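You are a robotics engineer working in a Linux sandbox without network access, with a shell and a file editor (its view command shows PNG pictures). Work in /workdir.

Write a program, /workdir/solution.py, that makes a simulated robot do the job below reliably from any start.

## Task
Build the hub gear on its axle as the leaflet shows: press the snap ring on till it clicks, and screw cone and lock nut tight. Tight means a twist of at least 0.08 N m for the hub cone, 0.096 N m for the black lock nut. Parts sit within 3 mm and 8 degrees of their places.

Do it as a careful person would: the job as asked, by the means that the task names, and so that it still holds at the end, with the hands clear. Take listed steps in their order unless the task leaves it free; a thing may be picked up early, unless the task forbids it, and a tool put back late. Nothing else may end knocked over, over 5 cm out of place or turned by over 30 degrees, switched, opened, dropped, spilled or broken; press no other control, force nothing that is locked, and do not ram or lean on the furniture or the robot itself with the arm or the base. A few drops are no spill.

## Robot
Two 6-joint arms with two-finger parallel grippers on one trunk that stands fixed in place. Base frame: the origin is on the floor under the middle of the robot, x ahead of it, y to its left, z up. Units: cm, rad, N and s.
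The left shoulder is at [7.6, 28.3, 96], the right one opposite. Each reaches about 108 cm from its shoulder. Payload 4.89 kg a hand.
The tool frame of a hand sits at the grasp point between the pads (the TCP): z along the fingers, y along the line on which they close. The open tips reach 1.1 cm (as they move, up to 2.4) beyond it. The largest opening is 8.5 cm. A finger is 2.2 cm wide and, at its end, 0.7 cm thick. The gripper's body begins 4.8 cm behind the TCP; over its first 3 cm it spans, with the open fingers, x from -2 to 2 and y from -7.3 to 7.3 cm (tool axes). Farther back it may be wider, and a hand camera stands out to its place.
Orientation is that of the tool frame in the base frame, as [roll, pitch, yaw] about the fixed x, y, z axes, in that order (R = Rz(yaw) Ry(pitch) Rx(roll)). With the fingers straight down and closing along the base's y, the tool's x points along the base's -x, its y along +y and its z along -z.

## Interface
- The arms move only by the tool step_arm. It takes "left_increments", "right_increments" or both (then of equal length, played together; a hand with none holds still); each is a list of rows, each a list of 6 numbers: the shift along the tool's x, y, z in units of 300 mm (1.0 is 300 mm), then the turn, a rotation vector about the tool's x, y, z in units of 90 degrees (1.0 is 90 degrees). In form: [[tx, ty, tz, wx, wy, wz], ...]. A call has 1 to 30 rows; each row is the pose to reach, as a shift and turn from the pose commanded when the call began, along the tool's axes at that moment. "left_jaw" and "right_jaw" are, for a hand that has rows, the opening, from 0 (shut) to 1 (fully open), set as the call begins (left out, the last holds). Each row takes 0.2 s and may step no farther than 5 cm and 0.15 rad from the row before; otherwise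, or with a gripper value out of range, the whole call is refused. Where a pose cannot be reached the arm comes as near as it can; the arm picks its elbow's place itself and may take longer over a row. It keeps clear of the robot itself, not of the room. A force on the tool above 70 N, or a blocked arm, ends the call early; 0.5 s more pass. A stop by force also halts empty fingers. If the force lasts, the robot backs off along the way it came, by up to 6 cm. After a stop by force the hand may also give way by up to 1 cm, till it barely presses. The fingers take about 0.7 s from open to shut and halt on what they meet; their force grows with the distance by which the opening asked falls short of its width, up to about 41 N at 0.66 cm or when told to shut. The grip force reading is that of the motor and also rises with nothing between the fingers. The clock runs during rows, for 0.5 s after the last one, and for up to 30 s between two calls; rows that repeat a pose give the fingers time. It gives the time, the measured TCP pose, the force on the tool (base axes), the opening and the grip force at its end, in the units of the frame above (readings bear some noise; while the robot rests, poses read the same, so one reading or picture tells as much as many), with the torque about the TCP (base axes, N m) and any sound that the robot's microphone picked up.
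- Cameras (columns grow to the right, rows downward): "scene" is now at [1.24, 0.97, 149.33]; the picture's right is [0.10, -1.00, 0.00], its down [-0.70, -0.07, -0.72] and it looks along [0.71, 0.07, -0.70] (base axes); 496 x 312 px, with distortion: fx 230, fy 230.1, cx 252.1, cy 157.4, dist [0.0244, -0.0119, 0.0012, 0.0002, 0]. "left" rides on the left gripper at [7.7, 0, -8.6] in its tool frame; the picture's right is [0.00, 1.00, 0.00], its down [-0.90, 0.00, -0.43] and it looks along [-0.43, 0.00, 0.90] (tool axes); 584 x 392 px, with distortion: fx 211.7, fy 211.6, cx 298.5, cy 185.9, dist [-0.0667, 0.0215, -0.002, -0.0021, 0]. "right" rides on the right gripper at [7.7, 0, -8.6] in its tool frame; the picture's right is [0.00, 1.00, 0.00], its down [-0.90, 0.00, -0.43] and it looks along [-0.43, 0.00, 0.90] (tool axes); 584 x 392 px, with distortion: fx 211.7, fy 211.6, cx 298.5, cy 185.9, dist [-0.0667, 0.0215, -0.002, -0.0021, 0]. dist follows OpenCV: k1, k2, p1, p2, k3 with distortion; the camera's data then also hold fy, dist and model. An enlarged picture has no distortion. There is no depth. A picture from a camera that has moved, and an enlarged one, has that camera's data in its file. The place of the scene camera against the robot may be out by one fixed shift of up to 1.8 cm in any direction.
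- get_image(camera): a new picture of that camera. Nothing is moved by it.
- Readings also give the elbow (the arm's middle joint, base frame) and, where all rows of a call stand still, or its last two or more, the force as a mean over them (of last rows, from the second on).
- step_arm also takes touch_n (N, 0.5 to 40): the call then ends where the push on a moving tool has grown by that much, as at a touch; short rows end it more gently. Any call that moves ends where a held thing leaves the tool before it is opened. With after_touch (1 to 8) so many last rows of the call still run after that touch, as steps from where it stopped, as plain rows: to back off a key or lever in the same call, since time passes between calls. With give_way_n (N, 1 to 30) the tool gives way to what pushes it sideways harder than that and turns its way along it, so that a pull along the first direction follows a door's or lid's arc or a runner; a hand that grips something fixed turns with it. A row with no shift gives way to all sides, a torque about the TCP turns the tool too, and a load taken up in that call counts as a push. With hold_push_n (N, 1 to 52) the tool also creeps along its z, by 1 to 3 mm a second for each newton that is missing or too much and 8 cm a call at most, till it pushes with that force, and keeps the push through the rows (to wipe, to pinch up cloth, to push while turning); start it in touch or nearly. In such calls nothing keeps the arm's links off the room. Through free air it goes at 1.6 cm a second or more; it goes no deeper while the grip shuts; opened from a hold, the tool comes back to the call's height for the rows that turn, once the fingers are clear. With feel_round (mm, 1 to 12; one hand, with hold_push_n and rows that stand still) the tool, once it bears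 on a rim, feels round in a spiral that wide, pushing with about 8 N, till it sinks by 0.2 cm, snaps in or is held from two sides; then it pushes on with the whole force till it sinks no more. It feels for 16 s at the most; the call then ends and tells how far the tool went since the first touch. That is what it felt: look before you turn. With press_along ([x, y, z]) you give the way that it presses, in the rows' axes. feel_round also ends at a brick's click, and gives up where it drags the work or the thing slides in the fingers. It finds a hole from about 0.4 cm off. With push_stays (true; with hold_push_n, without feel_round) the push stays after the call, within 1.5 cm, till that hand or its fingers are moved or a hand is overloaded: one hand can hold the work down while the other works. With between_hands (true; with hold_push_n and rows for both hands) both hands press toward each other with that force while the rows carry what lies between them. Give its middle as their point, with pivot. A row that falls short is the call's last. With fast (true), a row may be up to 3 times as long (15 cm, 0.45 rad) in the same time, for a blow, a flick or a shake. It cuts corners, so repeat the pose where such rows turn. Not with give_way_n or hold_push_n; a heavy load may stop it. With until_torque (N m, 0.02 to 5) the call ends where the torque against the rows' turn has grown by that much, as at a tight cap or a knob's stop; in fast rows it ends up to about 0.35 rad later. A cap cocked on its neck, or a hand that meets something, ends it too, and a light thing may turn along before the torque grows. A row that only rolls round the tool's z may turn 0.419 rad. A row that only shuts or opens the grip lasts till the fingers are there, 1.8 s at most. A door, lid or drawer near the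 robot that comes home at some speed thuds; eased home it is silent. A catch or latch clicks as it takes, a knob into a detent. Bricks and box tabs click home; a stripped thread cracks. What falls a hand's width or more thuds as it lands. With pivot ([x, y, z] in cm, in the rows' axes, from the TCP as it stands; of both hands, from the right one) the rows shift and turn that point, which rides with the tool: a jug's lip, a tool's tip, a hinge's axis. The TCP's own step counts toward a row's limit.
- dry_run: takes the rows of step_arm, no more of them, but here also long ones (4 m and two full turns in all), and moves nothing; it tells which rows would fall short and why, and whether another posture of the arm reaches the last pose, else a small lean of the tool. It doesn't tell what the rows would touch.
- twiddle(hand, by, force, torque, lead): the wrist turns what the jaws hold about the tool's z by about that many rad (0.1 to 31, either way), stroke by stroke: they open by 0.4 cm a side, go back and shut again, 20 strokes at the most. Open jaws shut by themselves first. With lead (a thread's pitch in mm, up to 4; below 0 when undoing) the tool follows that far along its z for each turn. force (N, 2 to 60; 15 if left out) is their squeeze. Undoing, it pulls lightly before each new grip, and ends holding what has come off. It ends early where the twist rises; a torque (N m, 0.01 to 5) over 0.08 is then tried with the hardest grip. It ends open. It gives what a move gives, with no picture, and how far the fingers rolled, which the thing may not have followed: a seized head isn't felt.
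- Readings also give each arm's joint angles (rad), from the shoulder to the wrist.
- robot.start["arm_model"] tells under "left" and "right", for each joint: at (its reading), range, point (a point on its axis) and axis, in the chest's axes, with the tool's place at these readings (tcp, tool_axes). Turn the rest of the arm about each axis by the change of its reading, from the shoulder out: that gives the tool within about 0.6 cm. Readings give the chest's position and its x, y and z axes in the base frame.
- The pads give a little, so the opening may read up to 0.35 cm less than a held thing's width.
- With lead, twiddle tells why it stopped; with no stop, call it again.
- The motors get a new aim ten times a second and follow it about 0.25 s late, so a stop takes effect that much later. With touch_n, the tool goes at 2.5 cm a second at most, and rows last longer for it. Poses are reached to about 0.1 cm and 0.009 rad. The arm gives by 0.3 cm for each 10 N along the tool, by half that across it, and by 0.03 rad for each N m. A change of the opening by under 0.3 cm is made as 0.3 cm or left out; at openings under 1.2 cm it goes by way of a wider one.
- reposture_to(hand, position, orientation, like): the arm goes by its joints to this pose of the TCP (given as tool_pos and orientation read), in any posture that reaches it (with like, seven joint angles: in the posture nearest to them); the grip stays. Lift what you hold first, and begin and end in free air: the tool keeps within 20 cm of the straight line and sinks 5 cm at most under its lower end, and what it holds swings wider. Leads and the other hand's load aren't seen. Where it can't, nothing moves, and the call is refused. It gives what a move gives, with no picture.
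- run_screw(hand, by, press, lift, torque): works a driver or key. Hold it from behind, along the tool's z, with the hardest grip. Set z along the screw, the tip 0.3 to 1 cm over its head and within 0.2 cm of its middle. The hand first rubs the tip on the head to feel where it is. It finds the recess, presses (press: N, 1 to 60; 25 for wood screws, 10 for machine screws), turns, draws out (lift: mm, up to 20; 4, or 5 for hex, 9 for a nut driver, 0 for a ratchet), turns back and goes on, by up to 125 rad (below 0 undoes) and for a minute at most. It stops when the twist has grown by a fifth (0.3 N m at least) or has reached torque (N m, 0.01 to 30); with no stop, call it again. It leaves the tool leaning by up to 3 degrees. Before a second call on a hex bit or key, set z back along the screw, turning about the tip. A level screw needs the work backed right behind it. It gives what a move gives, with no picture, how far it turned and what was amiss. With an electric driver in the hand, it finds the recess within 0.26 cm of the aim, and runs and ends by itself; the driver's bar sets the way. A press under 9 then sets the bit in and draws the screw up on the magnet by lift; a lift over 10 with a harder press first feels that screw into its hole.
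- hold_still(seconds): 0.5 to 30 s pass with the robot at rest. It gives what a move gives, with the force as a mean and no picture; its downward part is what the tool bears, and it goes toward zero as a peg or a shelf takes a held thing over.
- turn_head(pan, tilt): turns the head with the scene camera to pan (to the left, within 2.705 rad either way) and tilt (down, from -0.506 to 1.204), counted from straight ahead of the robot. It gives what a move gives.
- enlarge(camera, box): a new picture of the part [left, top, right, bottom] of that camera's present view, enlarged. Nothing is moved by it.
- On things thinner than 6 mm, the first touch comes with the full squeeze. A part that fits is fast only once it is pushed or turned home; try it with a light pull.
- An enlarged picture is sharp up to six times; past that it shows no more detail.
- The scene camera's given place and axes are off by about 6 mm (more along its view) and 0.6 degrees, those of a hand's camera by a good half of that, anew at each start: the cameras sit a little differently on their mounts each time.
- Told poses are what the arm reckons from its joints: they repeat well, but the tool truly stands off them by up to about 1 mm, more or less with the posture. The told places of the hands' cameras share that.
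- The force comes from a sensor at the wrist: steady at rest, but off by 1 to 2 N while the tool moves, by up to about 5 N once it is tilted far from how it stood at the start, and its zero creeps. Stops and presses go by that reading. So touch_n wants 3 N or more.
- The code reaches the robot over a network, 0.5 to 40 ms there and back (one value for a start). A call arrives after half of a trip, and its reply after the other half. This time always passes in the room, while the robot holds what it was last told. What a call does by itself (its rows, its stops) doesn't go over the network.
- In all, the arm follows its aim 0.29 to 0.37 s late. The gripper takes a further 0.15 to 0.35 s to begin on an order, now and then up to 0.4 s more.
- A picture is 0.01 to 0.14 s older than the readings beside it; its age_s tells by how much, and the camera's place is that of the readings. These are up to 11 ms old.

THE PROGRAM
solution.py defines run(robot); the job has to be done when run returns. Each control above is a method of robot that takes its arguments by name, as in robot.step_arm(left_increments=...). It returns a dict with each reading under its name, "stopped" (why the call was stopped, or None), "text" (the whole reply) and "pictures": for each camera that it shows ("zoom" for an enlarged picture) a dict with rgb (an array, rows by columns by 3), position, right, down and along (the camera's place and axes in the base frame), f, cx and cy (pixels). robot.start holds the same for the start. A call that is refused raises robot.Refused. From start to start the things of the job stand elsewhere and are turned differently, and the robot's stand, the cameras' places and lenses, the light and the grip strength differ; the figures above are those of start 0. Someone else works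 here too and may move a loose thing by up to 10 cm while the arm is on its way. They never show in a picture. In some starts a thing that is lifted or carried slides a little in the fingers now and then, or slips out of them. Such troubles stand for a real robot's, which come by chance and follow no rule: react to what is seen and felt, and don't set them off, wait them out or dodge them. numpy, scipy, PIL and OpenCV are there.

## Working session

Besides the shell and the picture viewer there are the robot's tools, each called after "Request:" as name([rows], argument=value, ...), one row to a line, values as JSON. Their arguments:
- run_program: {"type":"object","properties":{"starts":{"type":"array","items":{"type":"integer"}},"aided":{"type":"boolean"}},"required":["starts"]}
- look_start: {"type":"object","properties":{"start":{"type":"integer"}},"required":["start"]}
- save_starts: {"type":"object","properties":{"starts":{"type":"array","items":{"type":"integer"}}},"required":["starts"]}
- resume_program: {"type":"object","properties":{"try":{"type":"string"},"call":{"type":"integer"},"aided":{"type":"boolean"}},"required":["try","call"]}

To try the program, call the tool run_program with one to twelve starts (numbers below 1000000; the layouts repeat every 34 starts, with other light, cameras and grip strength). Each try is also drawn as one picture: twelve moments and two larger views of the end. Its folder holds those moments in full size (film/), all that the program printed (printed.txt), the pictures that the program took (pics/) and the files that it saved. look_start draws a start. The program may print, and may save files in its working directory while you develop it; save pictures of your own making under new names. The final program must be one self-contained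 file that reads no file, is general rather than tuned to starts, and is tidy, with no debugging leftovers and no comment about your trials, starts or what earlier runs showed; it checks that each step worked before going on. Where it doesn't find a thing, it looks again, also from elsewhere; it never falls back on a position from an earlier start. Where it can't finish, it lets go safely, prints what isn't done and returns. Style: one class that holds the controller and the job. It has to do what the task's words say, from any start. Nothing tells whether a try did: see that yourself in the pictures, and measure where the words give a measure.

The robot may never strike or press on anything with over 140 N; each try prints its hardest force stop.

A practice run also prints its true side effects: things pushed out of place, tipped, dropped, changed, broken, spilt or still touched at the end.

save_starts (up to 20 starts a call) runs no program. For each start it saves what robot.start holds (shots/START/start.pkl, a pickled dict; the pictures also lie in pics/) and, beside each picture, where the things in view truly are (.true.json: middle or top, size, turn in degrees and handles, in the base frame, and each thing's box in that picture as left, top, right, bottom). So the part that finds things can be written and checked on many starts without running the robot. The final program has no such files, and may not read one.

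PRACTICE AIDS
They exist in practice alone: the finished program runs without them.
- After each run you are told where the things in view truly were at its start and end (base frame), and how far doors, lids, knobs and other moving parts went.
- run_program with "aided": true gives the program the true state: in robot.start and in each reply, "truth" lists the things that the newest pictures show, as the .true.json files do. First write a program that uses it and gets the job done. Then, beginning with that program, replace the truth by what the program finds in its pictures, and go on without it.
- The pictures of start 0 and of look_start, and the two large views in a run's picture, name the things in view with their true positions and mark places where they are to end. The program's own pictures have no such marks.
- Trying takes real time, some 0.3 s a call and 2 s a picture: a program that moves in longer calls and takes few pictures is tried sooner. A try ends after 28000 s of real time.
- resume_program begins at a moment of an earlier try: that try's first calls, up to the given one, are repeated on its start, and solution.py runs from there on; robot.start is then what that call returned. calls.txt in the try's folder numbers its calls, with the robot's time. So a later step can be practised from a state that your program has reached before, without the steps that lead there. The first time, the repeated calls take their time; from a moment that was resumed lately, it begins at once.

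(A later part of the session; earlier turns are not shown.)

Request:
run_program(starts=[0,2,6,8,10,12,14,16,17,19], aided=true)

```text
start 0: the program ran to its end; ended at 1521 s after 580 calls; force stops 0; side effects: none; picture: runs/018_start0/film.png
truly, at the start (base frame, cm): planet carrier middle [75.9, 4.6, 76.6], turned 98.0 degrees; sun gear middle [89.9, 19.4, 76.1], turned -90.0 degrees; planet gear middle [75.5, 10.4, 76.1], turned -90.0 degrees; planet gear middle [75.5, 15.4, 76.1], turned -90.0 degrees; planet gear middle [75.5, 20.4, 76.1], turned -90.0 degrees; planet gear middle [75.4, 25.4, 76.1], turned -90.0 degrees; carrier plate middle [81.9, 12.4, 76.4], turned -90.0 degrees; gear ring middle [83.7, 31.7, 76.3], turned 12.0 degrees; clutch middle [82.5, 19.7, 76.2], turned -90.0 degrees; clutch spring middle [69.8, 27.9, 74.7], turned 31.0 degrees; spring collar middle [78.1, 30.7, 76.2], turned -90.0 degrees; ball ring middle [89.0, -8.1, 75.9], turned -90.0 degrees; ball cage middle [89.3, -16.9, 76.3], turned -90.0 degrees; driver middle [95.3, -28.6, 75.7], turned 64.0 degrees; hub sprocket middle [78.8, -9.3, 76.1], turned -90.0 degrees; lock washer middle [74.4, -20.7, 76.2], turned -90.0 degrees
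truly, at the end (base frame, cm): planet carrier middle [85.7, 2.3, 80.8], turned 89.0 degrees; sun gear middle [85.7, 2.3, 81.0], turned -112.0 degrees; planet gear middle [86.9, 3.4, 81.0], turned -46.0 degrees; planet gear middle [84.6, 3.4, 81.0], turned -114.0 degrees; planet gear middle [84.6, 1.2, 81.0], turned -23.0 degrees; planet gear middle [86.8, 1.2, 81.0], turned -136.0 degrees; carrier plate middle [85.7, 2.3, 81.9], turned -91.0 degrees; gear ring middle [85.7, 2.3, 81.6], turned -3.0 degrees; clutch middle [85.7, 2.3, 82.8], turned -90.0 degrees; clutch spring middle [85.7, 2.3, 84.0], turned 18.0 degrees; spring collar middle [85.7, 2.3, 84.9], turned -105.0 degrees; ball ring middle [85.8, 2.3, 83.0], turned -75.0 degrees; ball cage middle [85.8, 2.3, 83.5], turned -70.0 degrees; driver middle [85.8, 2.3, 84.4], turned 167.0 degrees; hub sprocket middle [85.8, 2.2, 84.5], turned -67.0 degrees; lock washer middle [85.8, 2.3, 86.6], turned -77.0 degrees
The hub is built.

start 2: the program ran to its end; ended at 1448 s after 578 calls; force stops 0; side effects: none; picture: runs/018_start2/film.png
truly, at the start (base frame, cm): planet carrier middle [84.5, 21.7, 76.6], turned -81.0 degrees; sun gear middle [84.2, 28.0, 76.1], turned -81.0 degrees; planet gear middle [71.4, 16.8, 76.1], turned -81.0 degrees; planet gear middle [70.6, 21.7, 76.1], turned -81.0 degrees; planet gear middle [69.8, 26.7, 76.1], turned -81.0 degrees; planet gear middle [69.0, 31.6, 76.1], turned -81.0 degrees; carrier plate middle [77.4, 19.8, 76.4], turned -81.0 degrees; gear ring middle [85.3, 40.0, 76.3], turned -38.0 degrees; clutch middle [76.8, 27.1, 76.2], turned -81.0 degrees; clutch spring middle [78.7, 31.1, 75.9], turned -143.0 degrees; spring collar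 middle [70.8, 37.3, 76.2], turned -81.0 degrees; ball ring middle [87.6, 0.7, 75.9], turned -81.0 degrees; ball cage middle [89.3, -8.0, 76.3], turned -81.0 degrees; driver middle [96.3, -14.4, 75.7], turned -107.0 degrees; hub sprocket middle [77.7, -2.1, 76.1], turned -81.0 degrees; lock washer middle [75.2, -14.0, 76.2], turned -81.0 degrees
truly, at the end (base frame, cm): planet carrier middle [82.8, 10.4, 80.8], turned -82.0 degrees; sun gear middle [82.8, 10.4, 81.0], turned -112.0 degrees; planet gear middle [83.8, 11.7, 81.0], turned -37.0 degrees; planet gear middle [81.6, 11.4, 81.0], turned -105.0 degrees; planet gear middle [81.9, 9.2, 81.0], turned -37.0 degrees; planet gear middle [84.1, 9.5, 81.0], turned -127.0 degrees; carrier plate middle [82.8, 10.4, 81.9], turned -82.0 degrees; gear ring middle [82.9, 10.4, 81.6], turned -54.0 degrees; clutch middle [82.8, 10.4, 82.8], turned -82.0 degrees; clutch spring middle [82.7, 10.4, 84.0], turned -156.0 degrees; spring collar middle [82.8, 10.4, 84.9], turned -96.0 degrees; ball ring middle [82.9, 10.4, 83.0], turned -66.0 degrees; ball cage middle [82.9, 10.4, 83.5], turned -138.0 degrees; driver middle [82.8, 10.3, 84.4], turned -38.0 degrees; hub sprocket middle [82.8, 10.3, 84.5], turned -81.0 degrees; lock washer middle [82.8, 10.4, 86.6], turned -49.0 degrees
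The hub is built.

start 6: the program ran to its end; ended at 1539 s after 584 calls; force stops 0; side effects: none; picture: runs/018_start6/film.png
truly, at the start (base frame, cm): planet carrier middle [93.1, 27.2, 76.6], turned -85.0 degrees; sun gear middle [93.2, 33.5, 76.1], turned -85.0 degrees; planet gear middle [79.7, 23.3, 76.1], turned -85.0 degrees; planet gear middle [79.2, 28.2, 76.1], turned -85.0 degrees; planet gear middle [78.8, 33.2, 76.1], turned -85.0 degrees; planet gear middle [78.3, 38.2, 76.1], turned -85.0 degrees; carrier plate middle [85.9, 25.8, 76.4], turned -85.0 degrees; gear ring middle [91.0, 42.4, 76.3], turned -85.0 degrees; clutch middle [85.8, 33.2, 76.2], turned -85.0 degrees; clutch spring middle [96.6, 43.6, 74.7], turned 95.0 degrees; spring collar middle [80.5, 43.7, 76.2], turned -85.0 degrees; ball ring middle [94.7, 6.1, 75.9], turned -85.0 degrees; ball cage middle [95.8, -2.7, 76.3], turned -85.0 degrees; driver middle [100.2, -12.7, 76.3], turned -135.0 degrees; hub sprocket middle [84.7, 3.9, 76.1], turned -85.0 degrees; lock washer middle [81.3, -7.7, 76.2], turned -85.0 degrees
truly, at the end (base frame, cm): planet carrier middle [90.6, 16.1, 80.8], turned -88.0 degrees; sun gear middle [90.6, 16.1, 81.0], turned -130.0 degrees; planet gear middle [91.6, 17.3, 81.0], turned -43.0 degrees; planet gear middle [89.4, 17.2, 81.0], turned -111.0 degrees; planet gear middle [89.5, 15.0, 81.0], turned -24.0 degrees; planet gear middle [91.7, 15.1, 81.0], turned -133.0 degrees; carrier plate middle [90.6, 16.1, 81.9], turned -88.0 degrees; gear ring middle [90.6, 16.1, 81.6], turned -100.0 degrees; clutch middle [90.6, 16.1, 82.8], turned -87.0 degrees; clutch spring middle [90.6, 16.2, 84.0], turned 110.0 degrees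; spring collar middle [90.6, 16.1, 84.9], turned -100.0 degrees; ball ring middle [90.6, 16.1, 83.0], turned -85.0 degrees; ball cage middle [90.6, 16.1, 83.5], turned -125.0 degrees; driver middle [90.6, 16.1, 84.4], turned -150.0 degrees; hub sprocket middle [90.7, 16.2, 84.5], turned -62.0 degrees; lock washer middle [90.6, 16.1, 86.6], turned -71.0 degrees
clutch spring: something is in the way of the clutch spring
The hub is built.

start 8: the program ran to its end; ended at 1563 s after 603 calls; force stops 0; side effects: none; picture: runs/018_start8/film.png
truly, at the start (base frame, cm): planet carrier middle [87.8, -6.0, 76.6], turned -98.0 degrees; sun gear middle [89.3, 0.2, 76.1], turned -98.0 degrees; planet gear middle [73.8, -6.7, 76.1], turned -98.0 degrees; planet gear middle [74.5, -1.8, 76.1], turned -98.0 degrees; planet gear middle [75.2, 3.2, 76.1], turned -98.0 degrees; planet gear middle [75.9, 8.1, 76.1], turned -98.0 degrees; carrier plate middle [80.4, -5.7, 76.4], turned -98.0 degrees; gear ring middle [95.2, 8.8, 76.0], turned -107.0 degrees; clutch middle [82.0, 1.5, 76.2], turned -98.0 degrees; clutch spring middle [87.7, 6.3, 75.9], turned -104.0 degrees; spring collar middle [79.3, 13.0, 76.2], turned -98.0 degrees; ball ring middle [70.5, -15.7, 75.9], turned 76.0 degrees; ball cage middle [83.6, -35.7, 76.3], turned -98.0 degrees; driver middle [89.2, -48.1, 75.2], turned 30.0 degrees; hub sprocket middle [74.2, -26.7, 76.1], turned -98.0 degrees; lock washer middle [68.3, -37.3, 76.2], turned -98.0 degrees
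truly, at the end (base frame, cm): planet carrier middle [82.8, -16.2, 80.8], turned -98.0 degrees; sun gear middle [82.8, -16.2, 81.0], turned -99.0 degrees; planet gear middle [84.1, -15.3, 81.0], turned -98.0 degrees; planet gear middle [81.8, -15.0, 81.0], turned -165.0 degrees; planet gear middle [81.6, -17.2, 81.0], turned 82.0 degrees; planet gear middle [83.8, -17.5, 81.0], turned -8.0 degrees; carrier plate middle [82.8, -16.2, 81.9], turned -98.0 degrees; gear ring middle [82.8, -16.2, 81.6], turned -138.0 degrees; clutch middle [82.8, -16.2, 82.8], turned -98.0 degrees; clutch spring middle [82.8, -16.2, 84.0], turned -157.0 degrees; spring collar middle [82.8, -16.2, 84.9], turned -83.0 degrees; ball ring middle [82.9, -16.2, 83.0], turned 76.0 degrees; ball cage middle [82.9, -16.1, 83.5], turned -78.0 degrees; driver middle [82.9, -16.2, 84.4], turned 43.0 degrees; hub sprocket middle [82.9, -16.1, 84.5], turned -75.0 degrees; lock washer middle [82.8, -16.2, 86.6], turned -66.0 degrees
planet gear 3: the planet gear 3 sits badly in the fingers
The hub is built.

start 10: the program ran to its end; ended at 1616 s after 611 calls; force stops 0; side effects: none; picture: runs/018_start10/film.png
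truly, at the start (base frame, cm): planet carrier middle [87.8, 20.7, 76.6], turned -85.0 degrees; sun gear middle [87.9, 27.1, 76.1], turned -85.0 degrees; planet gear middle [74.3, 16.9, 76.1], turned -85.0 degrees; planet gear middle [73.9, 21.8, 76.1], turned -85.0 degrees; planet gear middle [73.5, 26.8, 76.1], turned -85.0 degrees; planet gear middle [73.0, 31.8, 76.1], turned -85.0 degrees; carrier plate middle [80.5, 19.4, 76.4], turned -85.0 degrees; gear ring middle [92.5, 37.5, 75.8], turned -157.0 degrees; clutch middle [80.5, 26.7, 76.2], turned -85.0 degrees; clutch spring middle [72.2, 41.4, 74.7], turned 103.0 degrees; spring collar middle [75.3, 37.3, 76.2], turned -85.0 degrees; ball ring middle [99.6, -19.5, 74.7], turned -165.0 degrees; ball cage middle [90.4, -9.1, 76.3], turned -85.0 degrees; driver middle [90.8, -17.5, 76.3], turned -85.0 degrees; hub sprocket middle [79.2, -2.5, 76.1], turned -85.0 degrees; lock washer middle [75.8, -14.1, 76.2], turned -85.0 degrees
truly, at the end (base frame, cm): planet carrier middle [85.2, 9.7, 80.8], turned -88.0 degrees; sun gear middle [85.2, 9.7, 81.0], turned -110.0 degrees; planet gear middle [86.3, 10.8, 81.0], turned -43.0 degrees; planet gear middle [84.1, 10.7, 81.0], turned -110.0 degrees; planet gear middle [84.2, 8.5, 81.0], turned -21.0 degrees; planet gear middle [86.4, 8.6, 81.0], turned -178.0 degrees; carrier plate middle [85.2, 9.7, 81.9], turned -88.0 degrees; gear ring middle [85.3, 9.6, 81.6], turned -158.0 degrees; clutch middle [85.2, 9.7, 82.8], turned -88.0 degrees; clutch spring middle [85.2, 9.7, 84.0], turned -1.0 degrees; spring collar middle [85.2, 9.7, 84.9], turned -133.0 degrees; ball ring middle [85.3, 9.7, 83.0], turned -91.0 degrees; ball cage middle [85.2, 9.7, 83.5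], turned 13.0 degrees; driver middle [85.2, 9.6, 84.4], turned -163.0 degrees; hub sprocket middle [85.2, 9.6, 84.5], turned -62.0 degrees; lock washer middle [85.2, 9.7, 86.6], turned -70.0 degrees
planet gear 4: it slipped out of the fingers
clutch spring: something is in the way of the clutch spring
The hub is built.

start 12: the program ran to its end; ended at 1619 s after 653 calls; force stops 0; side effects: none; picture: runs/018_start12/film.png
truly, at the start (base frame, cm): planet carrier middle [81.0, -4.0, 76.6], turned -103.0 degrees; sun gear middle [83.1, 2.0, 76.1], turned -103.0 degrees; planet gear middle [67.0, -3.4, 76.1], turned -103.0 degrees; planet gear middle [68.1, 1.4, 76.1], turned -103.0 degrees; planet gear middle [69.3, 6.3, 76.1], turned -103.0 degrees; planet gear middle [70.4, 11.2, 76.1], turned -103.0 degrees; carrier plate middle [73.7, -3.0, 76.4], turned -103.0 degrees; gear ring middle [93.2, 12.6, 75.1], turned -74.0 degrees; clutch middle [75.9, 4.0, 76.2], turned -103.0 degrees; clutch spring middle [73.0, 20.1, 74.7], turned -144.0 degrees; spring collar middle [74.3, 15.7, 76.2], turned -103.0 degrees; ball ring middle [75.8, -24.5, 75.9], turned -103.0 degrees; ball cage middle [74.1, -33.2, 76.3], turned -103.0 degrees; driver middle [76.5, -45.4, 75.9], turned -97.0 degrees; hub sprocket middle [65.6, -23.4, 76.1], turned -103.0 degrees; lock washer middle [58.7, -33.3, 76.2], turned -103.0 degrees
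truly, at the end (base frame, cm): planet carrier middle [75.0, -13.6, 80.8], turned -102.0 degrees; planet gear middle [76.3, -12.8, 81.0], turned -102.0 degrees; planet gear middle [74.1, -12.3, 81.0], turned -170.0 degrees; planet gear middle [73.7, -14.5, 81.0], turned -80.0 degrees; planet gear middle [75.9, -15.0, 81.0], turned -12.0 degrees; carrier plate middle [75.0, -13.7, 81.9], turned -102.0 degrees; gear ring middle [75.0, -13.6, 81.6], turned -90.0 degrees; clutch middle [75.0, -13.6, 82.8], turned -102.0 degrees; clutch spring middle [75.0, -13.6, 84.0], turned 106.0 degrees; spring collar middle [75.0, -13.7, 84.9], turned -117.0 degrees; ball ring middle [75.0, -13.6, 83.0], turned -88.0 degrees; ball cage middle [75.1, -13.6, 83.5], turned -83.0 degrees; driver middle [75.1, -13.6, 84.4], turned -51.0 degrees; hub sprocket middle [75.1, -13.6, 84.5], turned -81.0 degrees; lock washer middle [75.0, -13.6, 86.6], turned -89.0 degrees; snap ring middle [75.1, -13.6, 85.2], turned -103.0 degrees
The hub is built.

start 14: the program ran to its end; ended at 652 s after 265 calls; force stops 1, the hardest at 70 N; side effects: none; picture: runs/018_start14/film.png
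truly, at the start (base frame, cm): planet carrier middle [95.1, 24.5, 76.6], turned -84.0 degrees; sun gear middle [95.2, 30.8, 76.1], turned -84.0 degrees; planet gear middle [81.7, 20.5, 76.1], turned -84.0 degrees; planet gear middle [81.2, 25.4, 76.1], turned -84.0 degrees; planet gear middle [80.7, 30.4, 76.1], turned -84.0 degrees; planet gear middle [80.3, 35.4, 76.1], turned -84.0 degrees; carrier plate middle [87.9, 23.1, 76.4], turned -84.0 degrees; gear ring middle [100.3, 45.3, 75.1], turned 171.0 degrees; clutch middle [87.8, 30.4, 76.2], turned -84.0 degrees; clutch spring middle [78.6, 24.0, 75.9], turned 101.0 degrees; spring collar middle [82.4, 40.9, 76.2], turned -84.0 degrees; ball ring middle [81.0, 12.1, 75.9], turned 166.0 degrees; ball cage middle [98.1, -5.4, 76.3], turned -84.0 degrees; driver middle [106.5, -14.5, 75.2], turned 35.0 degrees; hub sprocket middle [86.9, 1.2, 76.1], turned -84.0 degrees; lock washer middle [83.6, -10.5, 76.2], turned -84.0 degrees
truly, at the end (base frame, cm): planet carrier middle [92.7, 13.4, 80.8], turned -87.0 degrees; sun gear middle [92.7, 13.4, 81.0], turned -106.0 degrees; planet gear middle [93.7, 14.6, 81.0], turned 160.0 degrees; planet gear middle [91.5, 14.5, 81.0], turned -132.0 degrees; planet gear middle [91.6, 12.2, 81.0], turned -41.0 degrees; planet gear middle [93.8, 12.4, 81.0], turned 48.0 degrees; carrier plate middle [84.9, 17.1, 75.6], turned 123.0 degrees; gear ring middle [100.3, 45.3, 75.1], turned 171.0 degrees; clutch middle [87.8, 30.4, 76.2], turned -84.0 degrees; clutch spring middle [78.6, 24.0, 75.9], turned 101.0 degrees; spring collar middle [82.4, 40.9, 76.2], turned -84.0 degrees; ball ring middle [81.0, 12.1, 75.9], turned 166.0 degrees; driver middle [106.5, -14.5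, 75.2], turned 35.0 degrees; hub sprocket middle [86.9, 1.2, 76.1], turned -84.0 degrees; lock washer middle [83.6, -10.5, 76.2], turned -84.0 degrees; snap ring middle [89.6, -7.9, 76.2], turned -84.0 degrees
carrier plate: the carrier plate cannot be brought over the axle in this grip
carrier plate: the carrier plate is not gripped as meant
carrier plate: the carrier plate is not gripped as meant
carrier plate: the carrier plate is not gripped as meant
carrier plate: the carrier plate is not gripped as meant
carrier plate: the carrier plate is not gripped as meant
Stopped: the carrier plate could not be fitted. Not done: carrier plate, gear ring, clutch, clutch spring, spring collar, ball ring, ball cage, driver, hub sprocket, snap ring, hub cone, lock washer, lock nut.

start 16: the program ran to its end; ended at 1478 s after 576 calls; force stops 0; side effects: none; picture: runs/018_start16/film.png
truly, at the start (base frame, cm): planet carrier middle [68.7, 14.8, 76.6], turned -24.0 degrees; sun gear middle [79.7, 32.2, 76.1], turned -80.0 degrees; planet gear middle [67.0, 20.9, 76.1], turned -80.0 degrees; planet gear middle [66.2, 25.8, 76.1], turned -80.0 degrees; planet gear middle [65.3, 30.7, 76.1], turned -80.0 degrees; planet gear middle [64.5, 35.6, 76.1], turned -80.0 degrees; carrier plate middle [73.0, 23.9, 76.4], turned -80.0 degrees; gear ring middle [79.9, 26.1, 76.3], turned -178.0 degrees; clutch middle [72.4, 31.2, 76.2], turned -80.0 degrees; clutch spring middle [62.3, 22.4, 74.7], turned -75.0 degrees; spring collar middle [66.2, 41.3, 76.2], turned -80.0 degrees; ball ring middle [83.4, 4.9, 75.9], turned -80.0 degrees; ball cage middle [85.2, -3.7, 76.3], turned -80.0 degrees; driver middle [86.3, -12.0, 76.3], turned -80.0 degrees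; hub sprocket middle [73.5, 2.0, 76.1], turned -80.0 degrees; lock washer middle [71.1, -9.9, 76.2], turned -80.0 degrees
truly, at the end (base frame, cm): planet carrier middle [78.4, 14.6, 80.8], turned 8.0 degrees; sun gear middle [78.4, 14.6, 81.0], turned -102.0 degrees; planet gear middle [77.2, 15.6, 81.0], turned -127.0 degrees; planet gear middle [77.5, 13.4, 81.0], turned -14.0 degrees; planet gear middle [79.7, 13.7, 81.0], turned -106.0 degrees; planet gear middle [79.4, 15.9, 81.0], turned 143.0 degrees; carrier plate middle [78.4, 14.6, 81.9], turned -82.0 degrees; gear ring middle [78.5, 14.6, 81.6], turned -178.0 degrees; clutch middle [78.4, 14.6, 82.8], turned -82.0 degrees; clutch spring middle [78.4, 14.6, 84.0], turned -86.0 degrees; spring collar middle [78.4, 14.6, 84.9], turned -95.0 degrees; ball ring middle [78.5, 14.6, 83.0], turned -65.0 degrees; ball cage middle [78.5, 14.6, 83.5], turned -78.0 degrees; driver middle [78.5, 14.6, 84.4], turned -50.0 degrees; hub sprocket middle [78.5, 14.6, 84.5], turned -80.0 degrees; lock washer middle [78.4, 14.6, 86.6], turned -49.0 degrees
The hub is built.

start 17: the program ran to its end; ended at 1445 s after 561 calls; force stops 0; side effects: none; picture: runs/018_start17/film.png
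truly, at the start (base frame, cm): planet carrier middle [78.0, 28.9, 76.7], turned -129.0 degrees; sun gear middle [84.6, 19.8, 76.1], turned -86.0 degrees; planet gear middle [70.8, 9.9, 76.1], turned -86.0 degrees; planet gear middle [70.5, 14.9, 76.1], turned -86.0 degrees; planet gear middle [70.2, 19.9, 76.1], turned -86.0 degrees; planet gear middle [69.8, 24.9, 76.1], turned -86.0 degrees; carrier plate middle [77.0, 12.3, 76.4], turned -86.0 degrees; gear ring middle [88.1, 30.3, 76.1], turned -155.0 degrees; clutch middle [77.2, 19.7, 76.2], turned -86.0 degrees; clutch spring middle [68.1, 29.4, 75.9], turned 156.0 degrees; spring collar middle [72.2, 30.4, 76.2], turned -86.0 degrees; ball ring middle [95.2, -24.9, 74.7], turned -155.0 degrees; ball cage middle [86.1, -16.5, 76.3], turned -86.0 degrees; driver middle [82.1, -27.0, 76.3], turned 78.0 degrees; hub sprocket middle [75.2, -9.5, 76.1], turned -86.0 degrees; lock washer middle [71.5, -21.1, 76.2], turned -86.0 degrees
truly, at the end (base frame, cm): planet carrier middle [81.4, 2.5, 80.8], turned -179.0 degrees; sun gear middle [81.4, 2.5, 81.0], turned -125.0 degrees; planet gear middle [82.5, 3.6, 81.0], turned -44.0 degrees; planet gear middle [80.3, 3.6, 81.0], turned -111.0 degrees; planet gear middle [80.3, 1.4, 81.0], turned -21.0 degrees; planet gear middle [82.6, 1.4, 81.0], turned -134.0 degrees; carrier plate middle [81.4, 2.5, 81.9], turned -89.0 degrees; gear ring middle [81.5, 2.5, 81.6], turned -156.0 degrees; clutch middle [81.4, 2.5, 82.8], turned -88.0 degrees; clutch spring middle [81.4, 2.6, 84.0], turned 145.0 degrees; spring collar middle [81.4, 2.5, 84.9], turned -101.0 degrees; ball ring middle [81.5, 2.5, 83.0], turned -170.0 degrees; ball cage middle [81.6, 2.5, 83.5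], turned -67.0 degrees; driver middle [81.5, 2.6, 84.4], turned 93.0 degrees; hub sprocket middle [81.6, 2.6, 84.5], turned -64.0 degrees; lock washer middle [81.5, 2.5, 86.6], turned -72.0 degrees
The hub is built.

start 19: the program ran to its end; ended at 1427 s after 573 calls; force stops 0; side effects: none; picture: runs/018_start19/film.png
truly, at the start (base frame, cm): planet carrier middle [87.6, 39.4, 75.4], turned 136.0 degrees; sun gear middle [81.0, 26.9, 76.1], turned -85.0 degrees; planet gear middle [67.3, 16.7, 76.1], turned -85.0 degrees; planet gear middle [66.9, 21.7, 76.1], turned -85.0 degrees; planet gear middle [66.5, 26.7, 76.1], turned -85.0 degrees; planet gear middle [66.1, 31.7, 76.1], turned -85.0 degrees; carrier plate middle [73.6, 19.2, 76.4], turned -85.0 degrees; gear ring middle [78.9, 35.7, 76.3], turned -85.0 degrees; clutch middle [73.6, 26.6, 76.2], turned -85.0 degrees; clutch spring middle [67.5, 9.2, 75.9], turned -173.0 degrees; spring collar middle [68.4, 37.2, 76.2], turned -85.0 degrees; ball ring middle [82.2, -0.6, 75.9], turned -85.0 degrees; ball cage middle [83.2, -9.4, 76.3], turned -85.0 degrees; driver middle [90.9, -16.2, 75.2], turned 146.0 degrees; hub sprocket middle [72.1, -2.6, 76.1], turned -85.0 degrees; lock washer middle [68.6, -14.3, 76.2], turned -85.0 degrees
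truly, at the end (base frame, cm): planet carrier middle [78.2, 9.5, 80.8], turned 93.0 degrees; sun gear middle [78.2, 9.5, 81.0], turned -110.0 degrees; planet gear middle [79.2, 10.7, 81.0], turned -42.0 degrees; planet gear middle [77.0, 10.6, 81.0], turned -108.0 degrees; planet gear middle [77.1, 8.3, 81.0], turned -26.0 degrees; planet gear middle [79.3, 8.4, 81.0], turned -132.0 degrees; carrier plate middle [78.1, 9.5, 81.9], turned -87.0 degrees; gear ring middle [78.2, 9.5, 81.6], turned -100.0 degrees; clutch middle [78.1, 9.5, 82.8], turned -87.0 degrees; clutch spring middle [78.2, 9.6, 84.0], turned -175.0 degrees; spring collar middle [78.2, 9.5, 84.9], turned -100.0 degrees; ball ring middle [78.3, 9.5, 83.0], turned -70.0 degrees; ball cage middle [78.2, 9.5, 83.5], turned -83.0 degrees; driver middle [78.3, 9.5, 84.4], turned 146.0 degrees; hub sprocket middle [78.3, 9.5, 84.5], turned -63.0 degrees; lock washer middle [78.1, 9.5, 86.6], turned -89.0 degrees
The hub is built.
```

```bash
cd /workdir; wc -l src/*.py dev/*.py; ls runs
```

```text
    87 src/a_geom.py
   123 src/b_shapes.py
   130 src/c_kit.py
   213 src/d_vision.py
   236 src/e_hand.py
   206 src/f_motion.py
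   218 src/g_sight.py
   425 src/h_job.py
    32 dev/ba.py
    59 dev/base.py
    21 dev/cal.py
    31 dev/dry.py
     4 dev/ed.py
    40 dev/exp1.py
    31 dev/exp2.py
    38 dev/exp3.py
    36 dev/exp4.py
    10 dev/exp5.py
    21 dev/exp6.py
    26 dev/exp7.py
    10 dev/fake.py
    24 dev/g11.py
     9 dev/g18.py
   164 dev/h_job_old.py
    23 dev/held.py
    52 dev/hooks.py
    35 dev/lay.py
    16 dev/main.py
    15 dev/mont.py
    54 dev/off.py
    10 dev/plans.py
    61 dev/prof.py
    34 dev/rep.py
    12 dev/search.py
    11 dev/show.py
    14 dev/stat.py
     9 dev/stock.py
     8 dev/t.py
    42 dev/tune.py
  2590 total
003_start0
004_start18
005_start11
006_start11
007_start11
008_start11
009_start11
010_start11
011_start11
012_start11
013_start0
013_start1
013_start2
013_start3
013_start4
013_start5
013_start6
013_start7
013_start8
013_start9
014_start1
015_start10
015_start12
015_start13
015_start14
015_start15
015_start16
015_start17
015_start18
015_start19
015_start5
016_start11
016_start14
016_start18
016_start6
016_start8
017_start0
017_start1
017_start10
017_start12
017_start14
017_start15
017_start16
017_start17
017_start18
017_start2
017_start6
017_start8
018_start0
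018_start10
018_start12
018_start14
018_start16
018_start17
018_start19
018_start2
018_start6
018_start8
```

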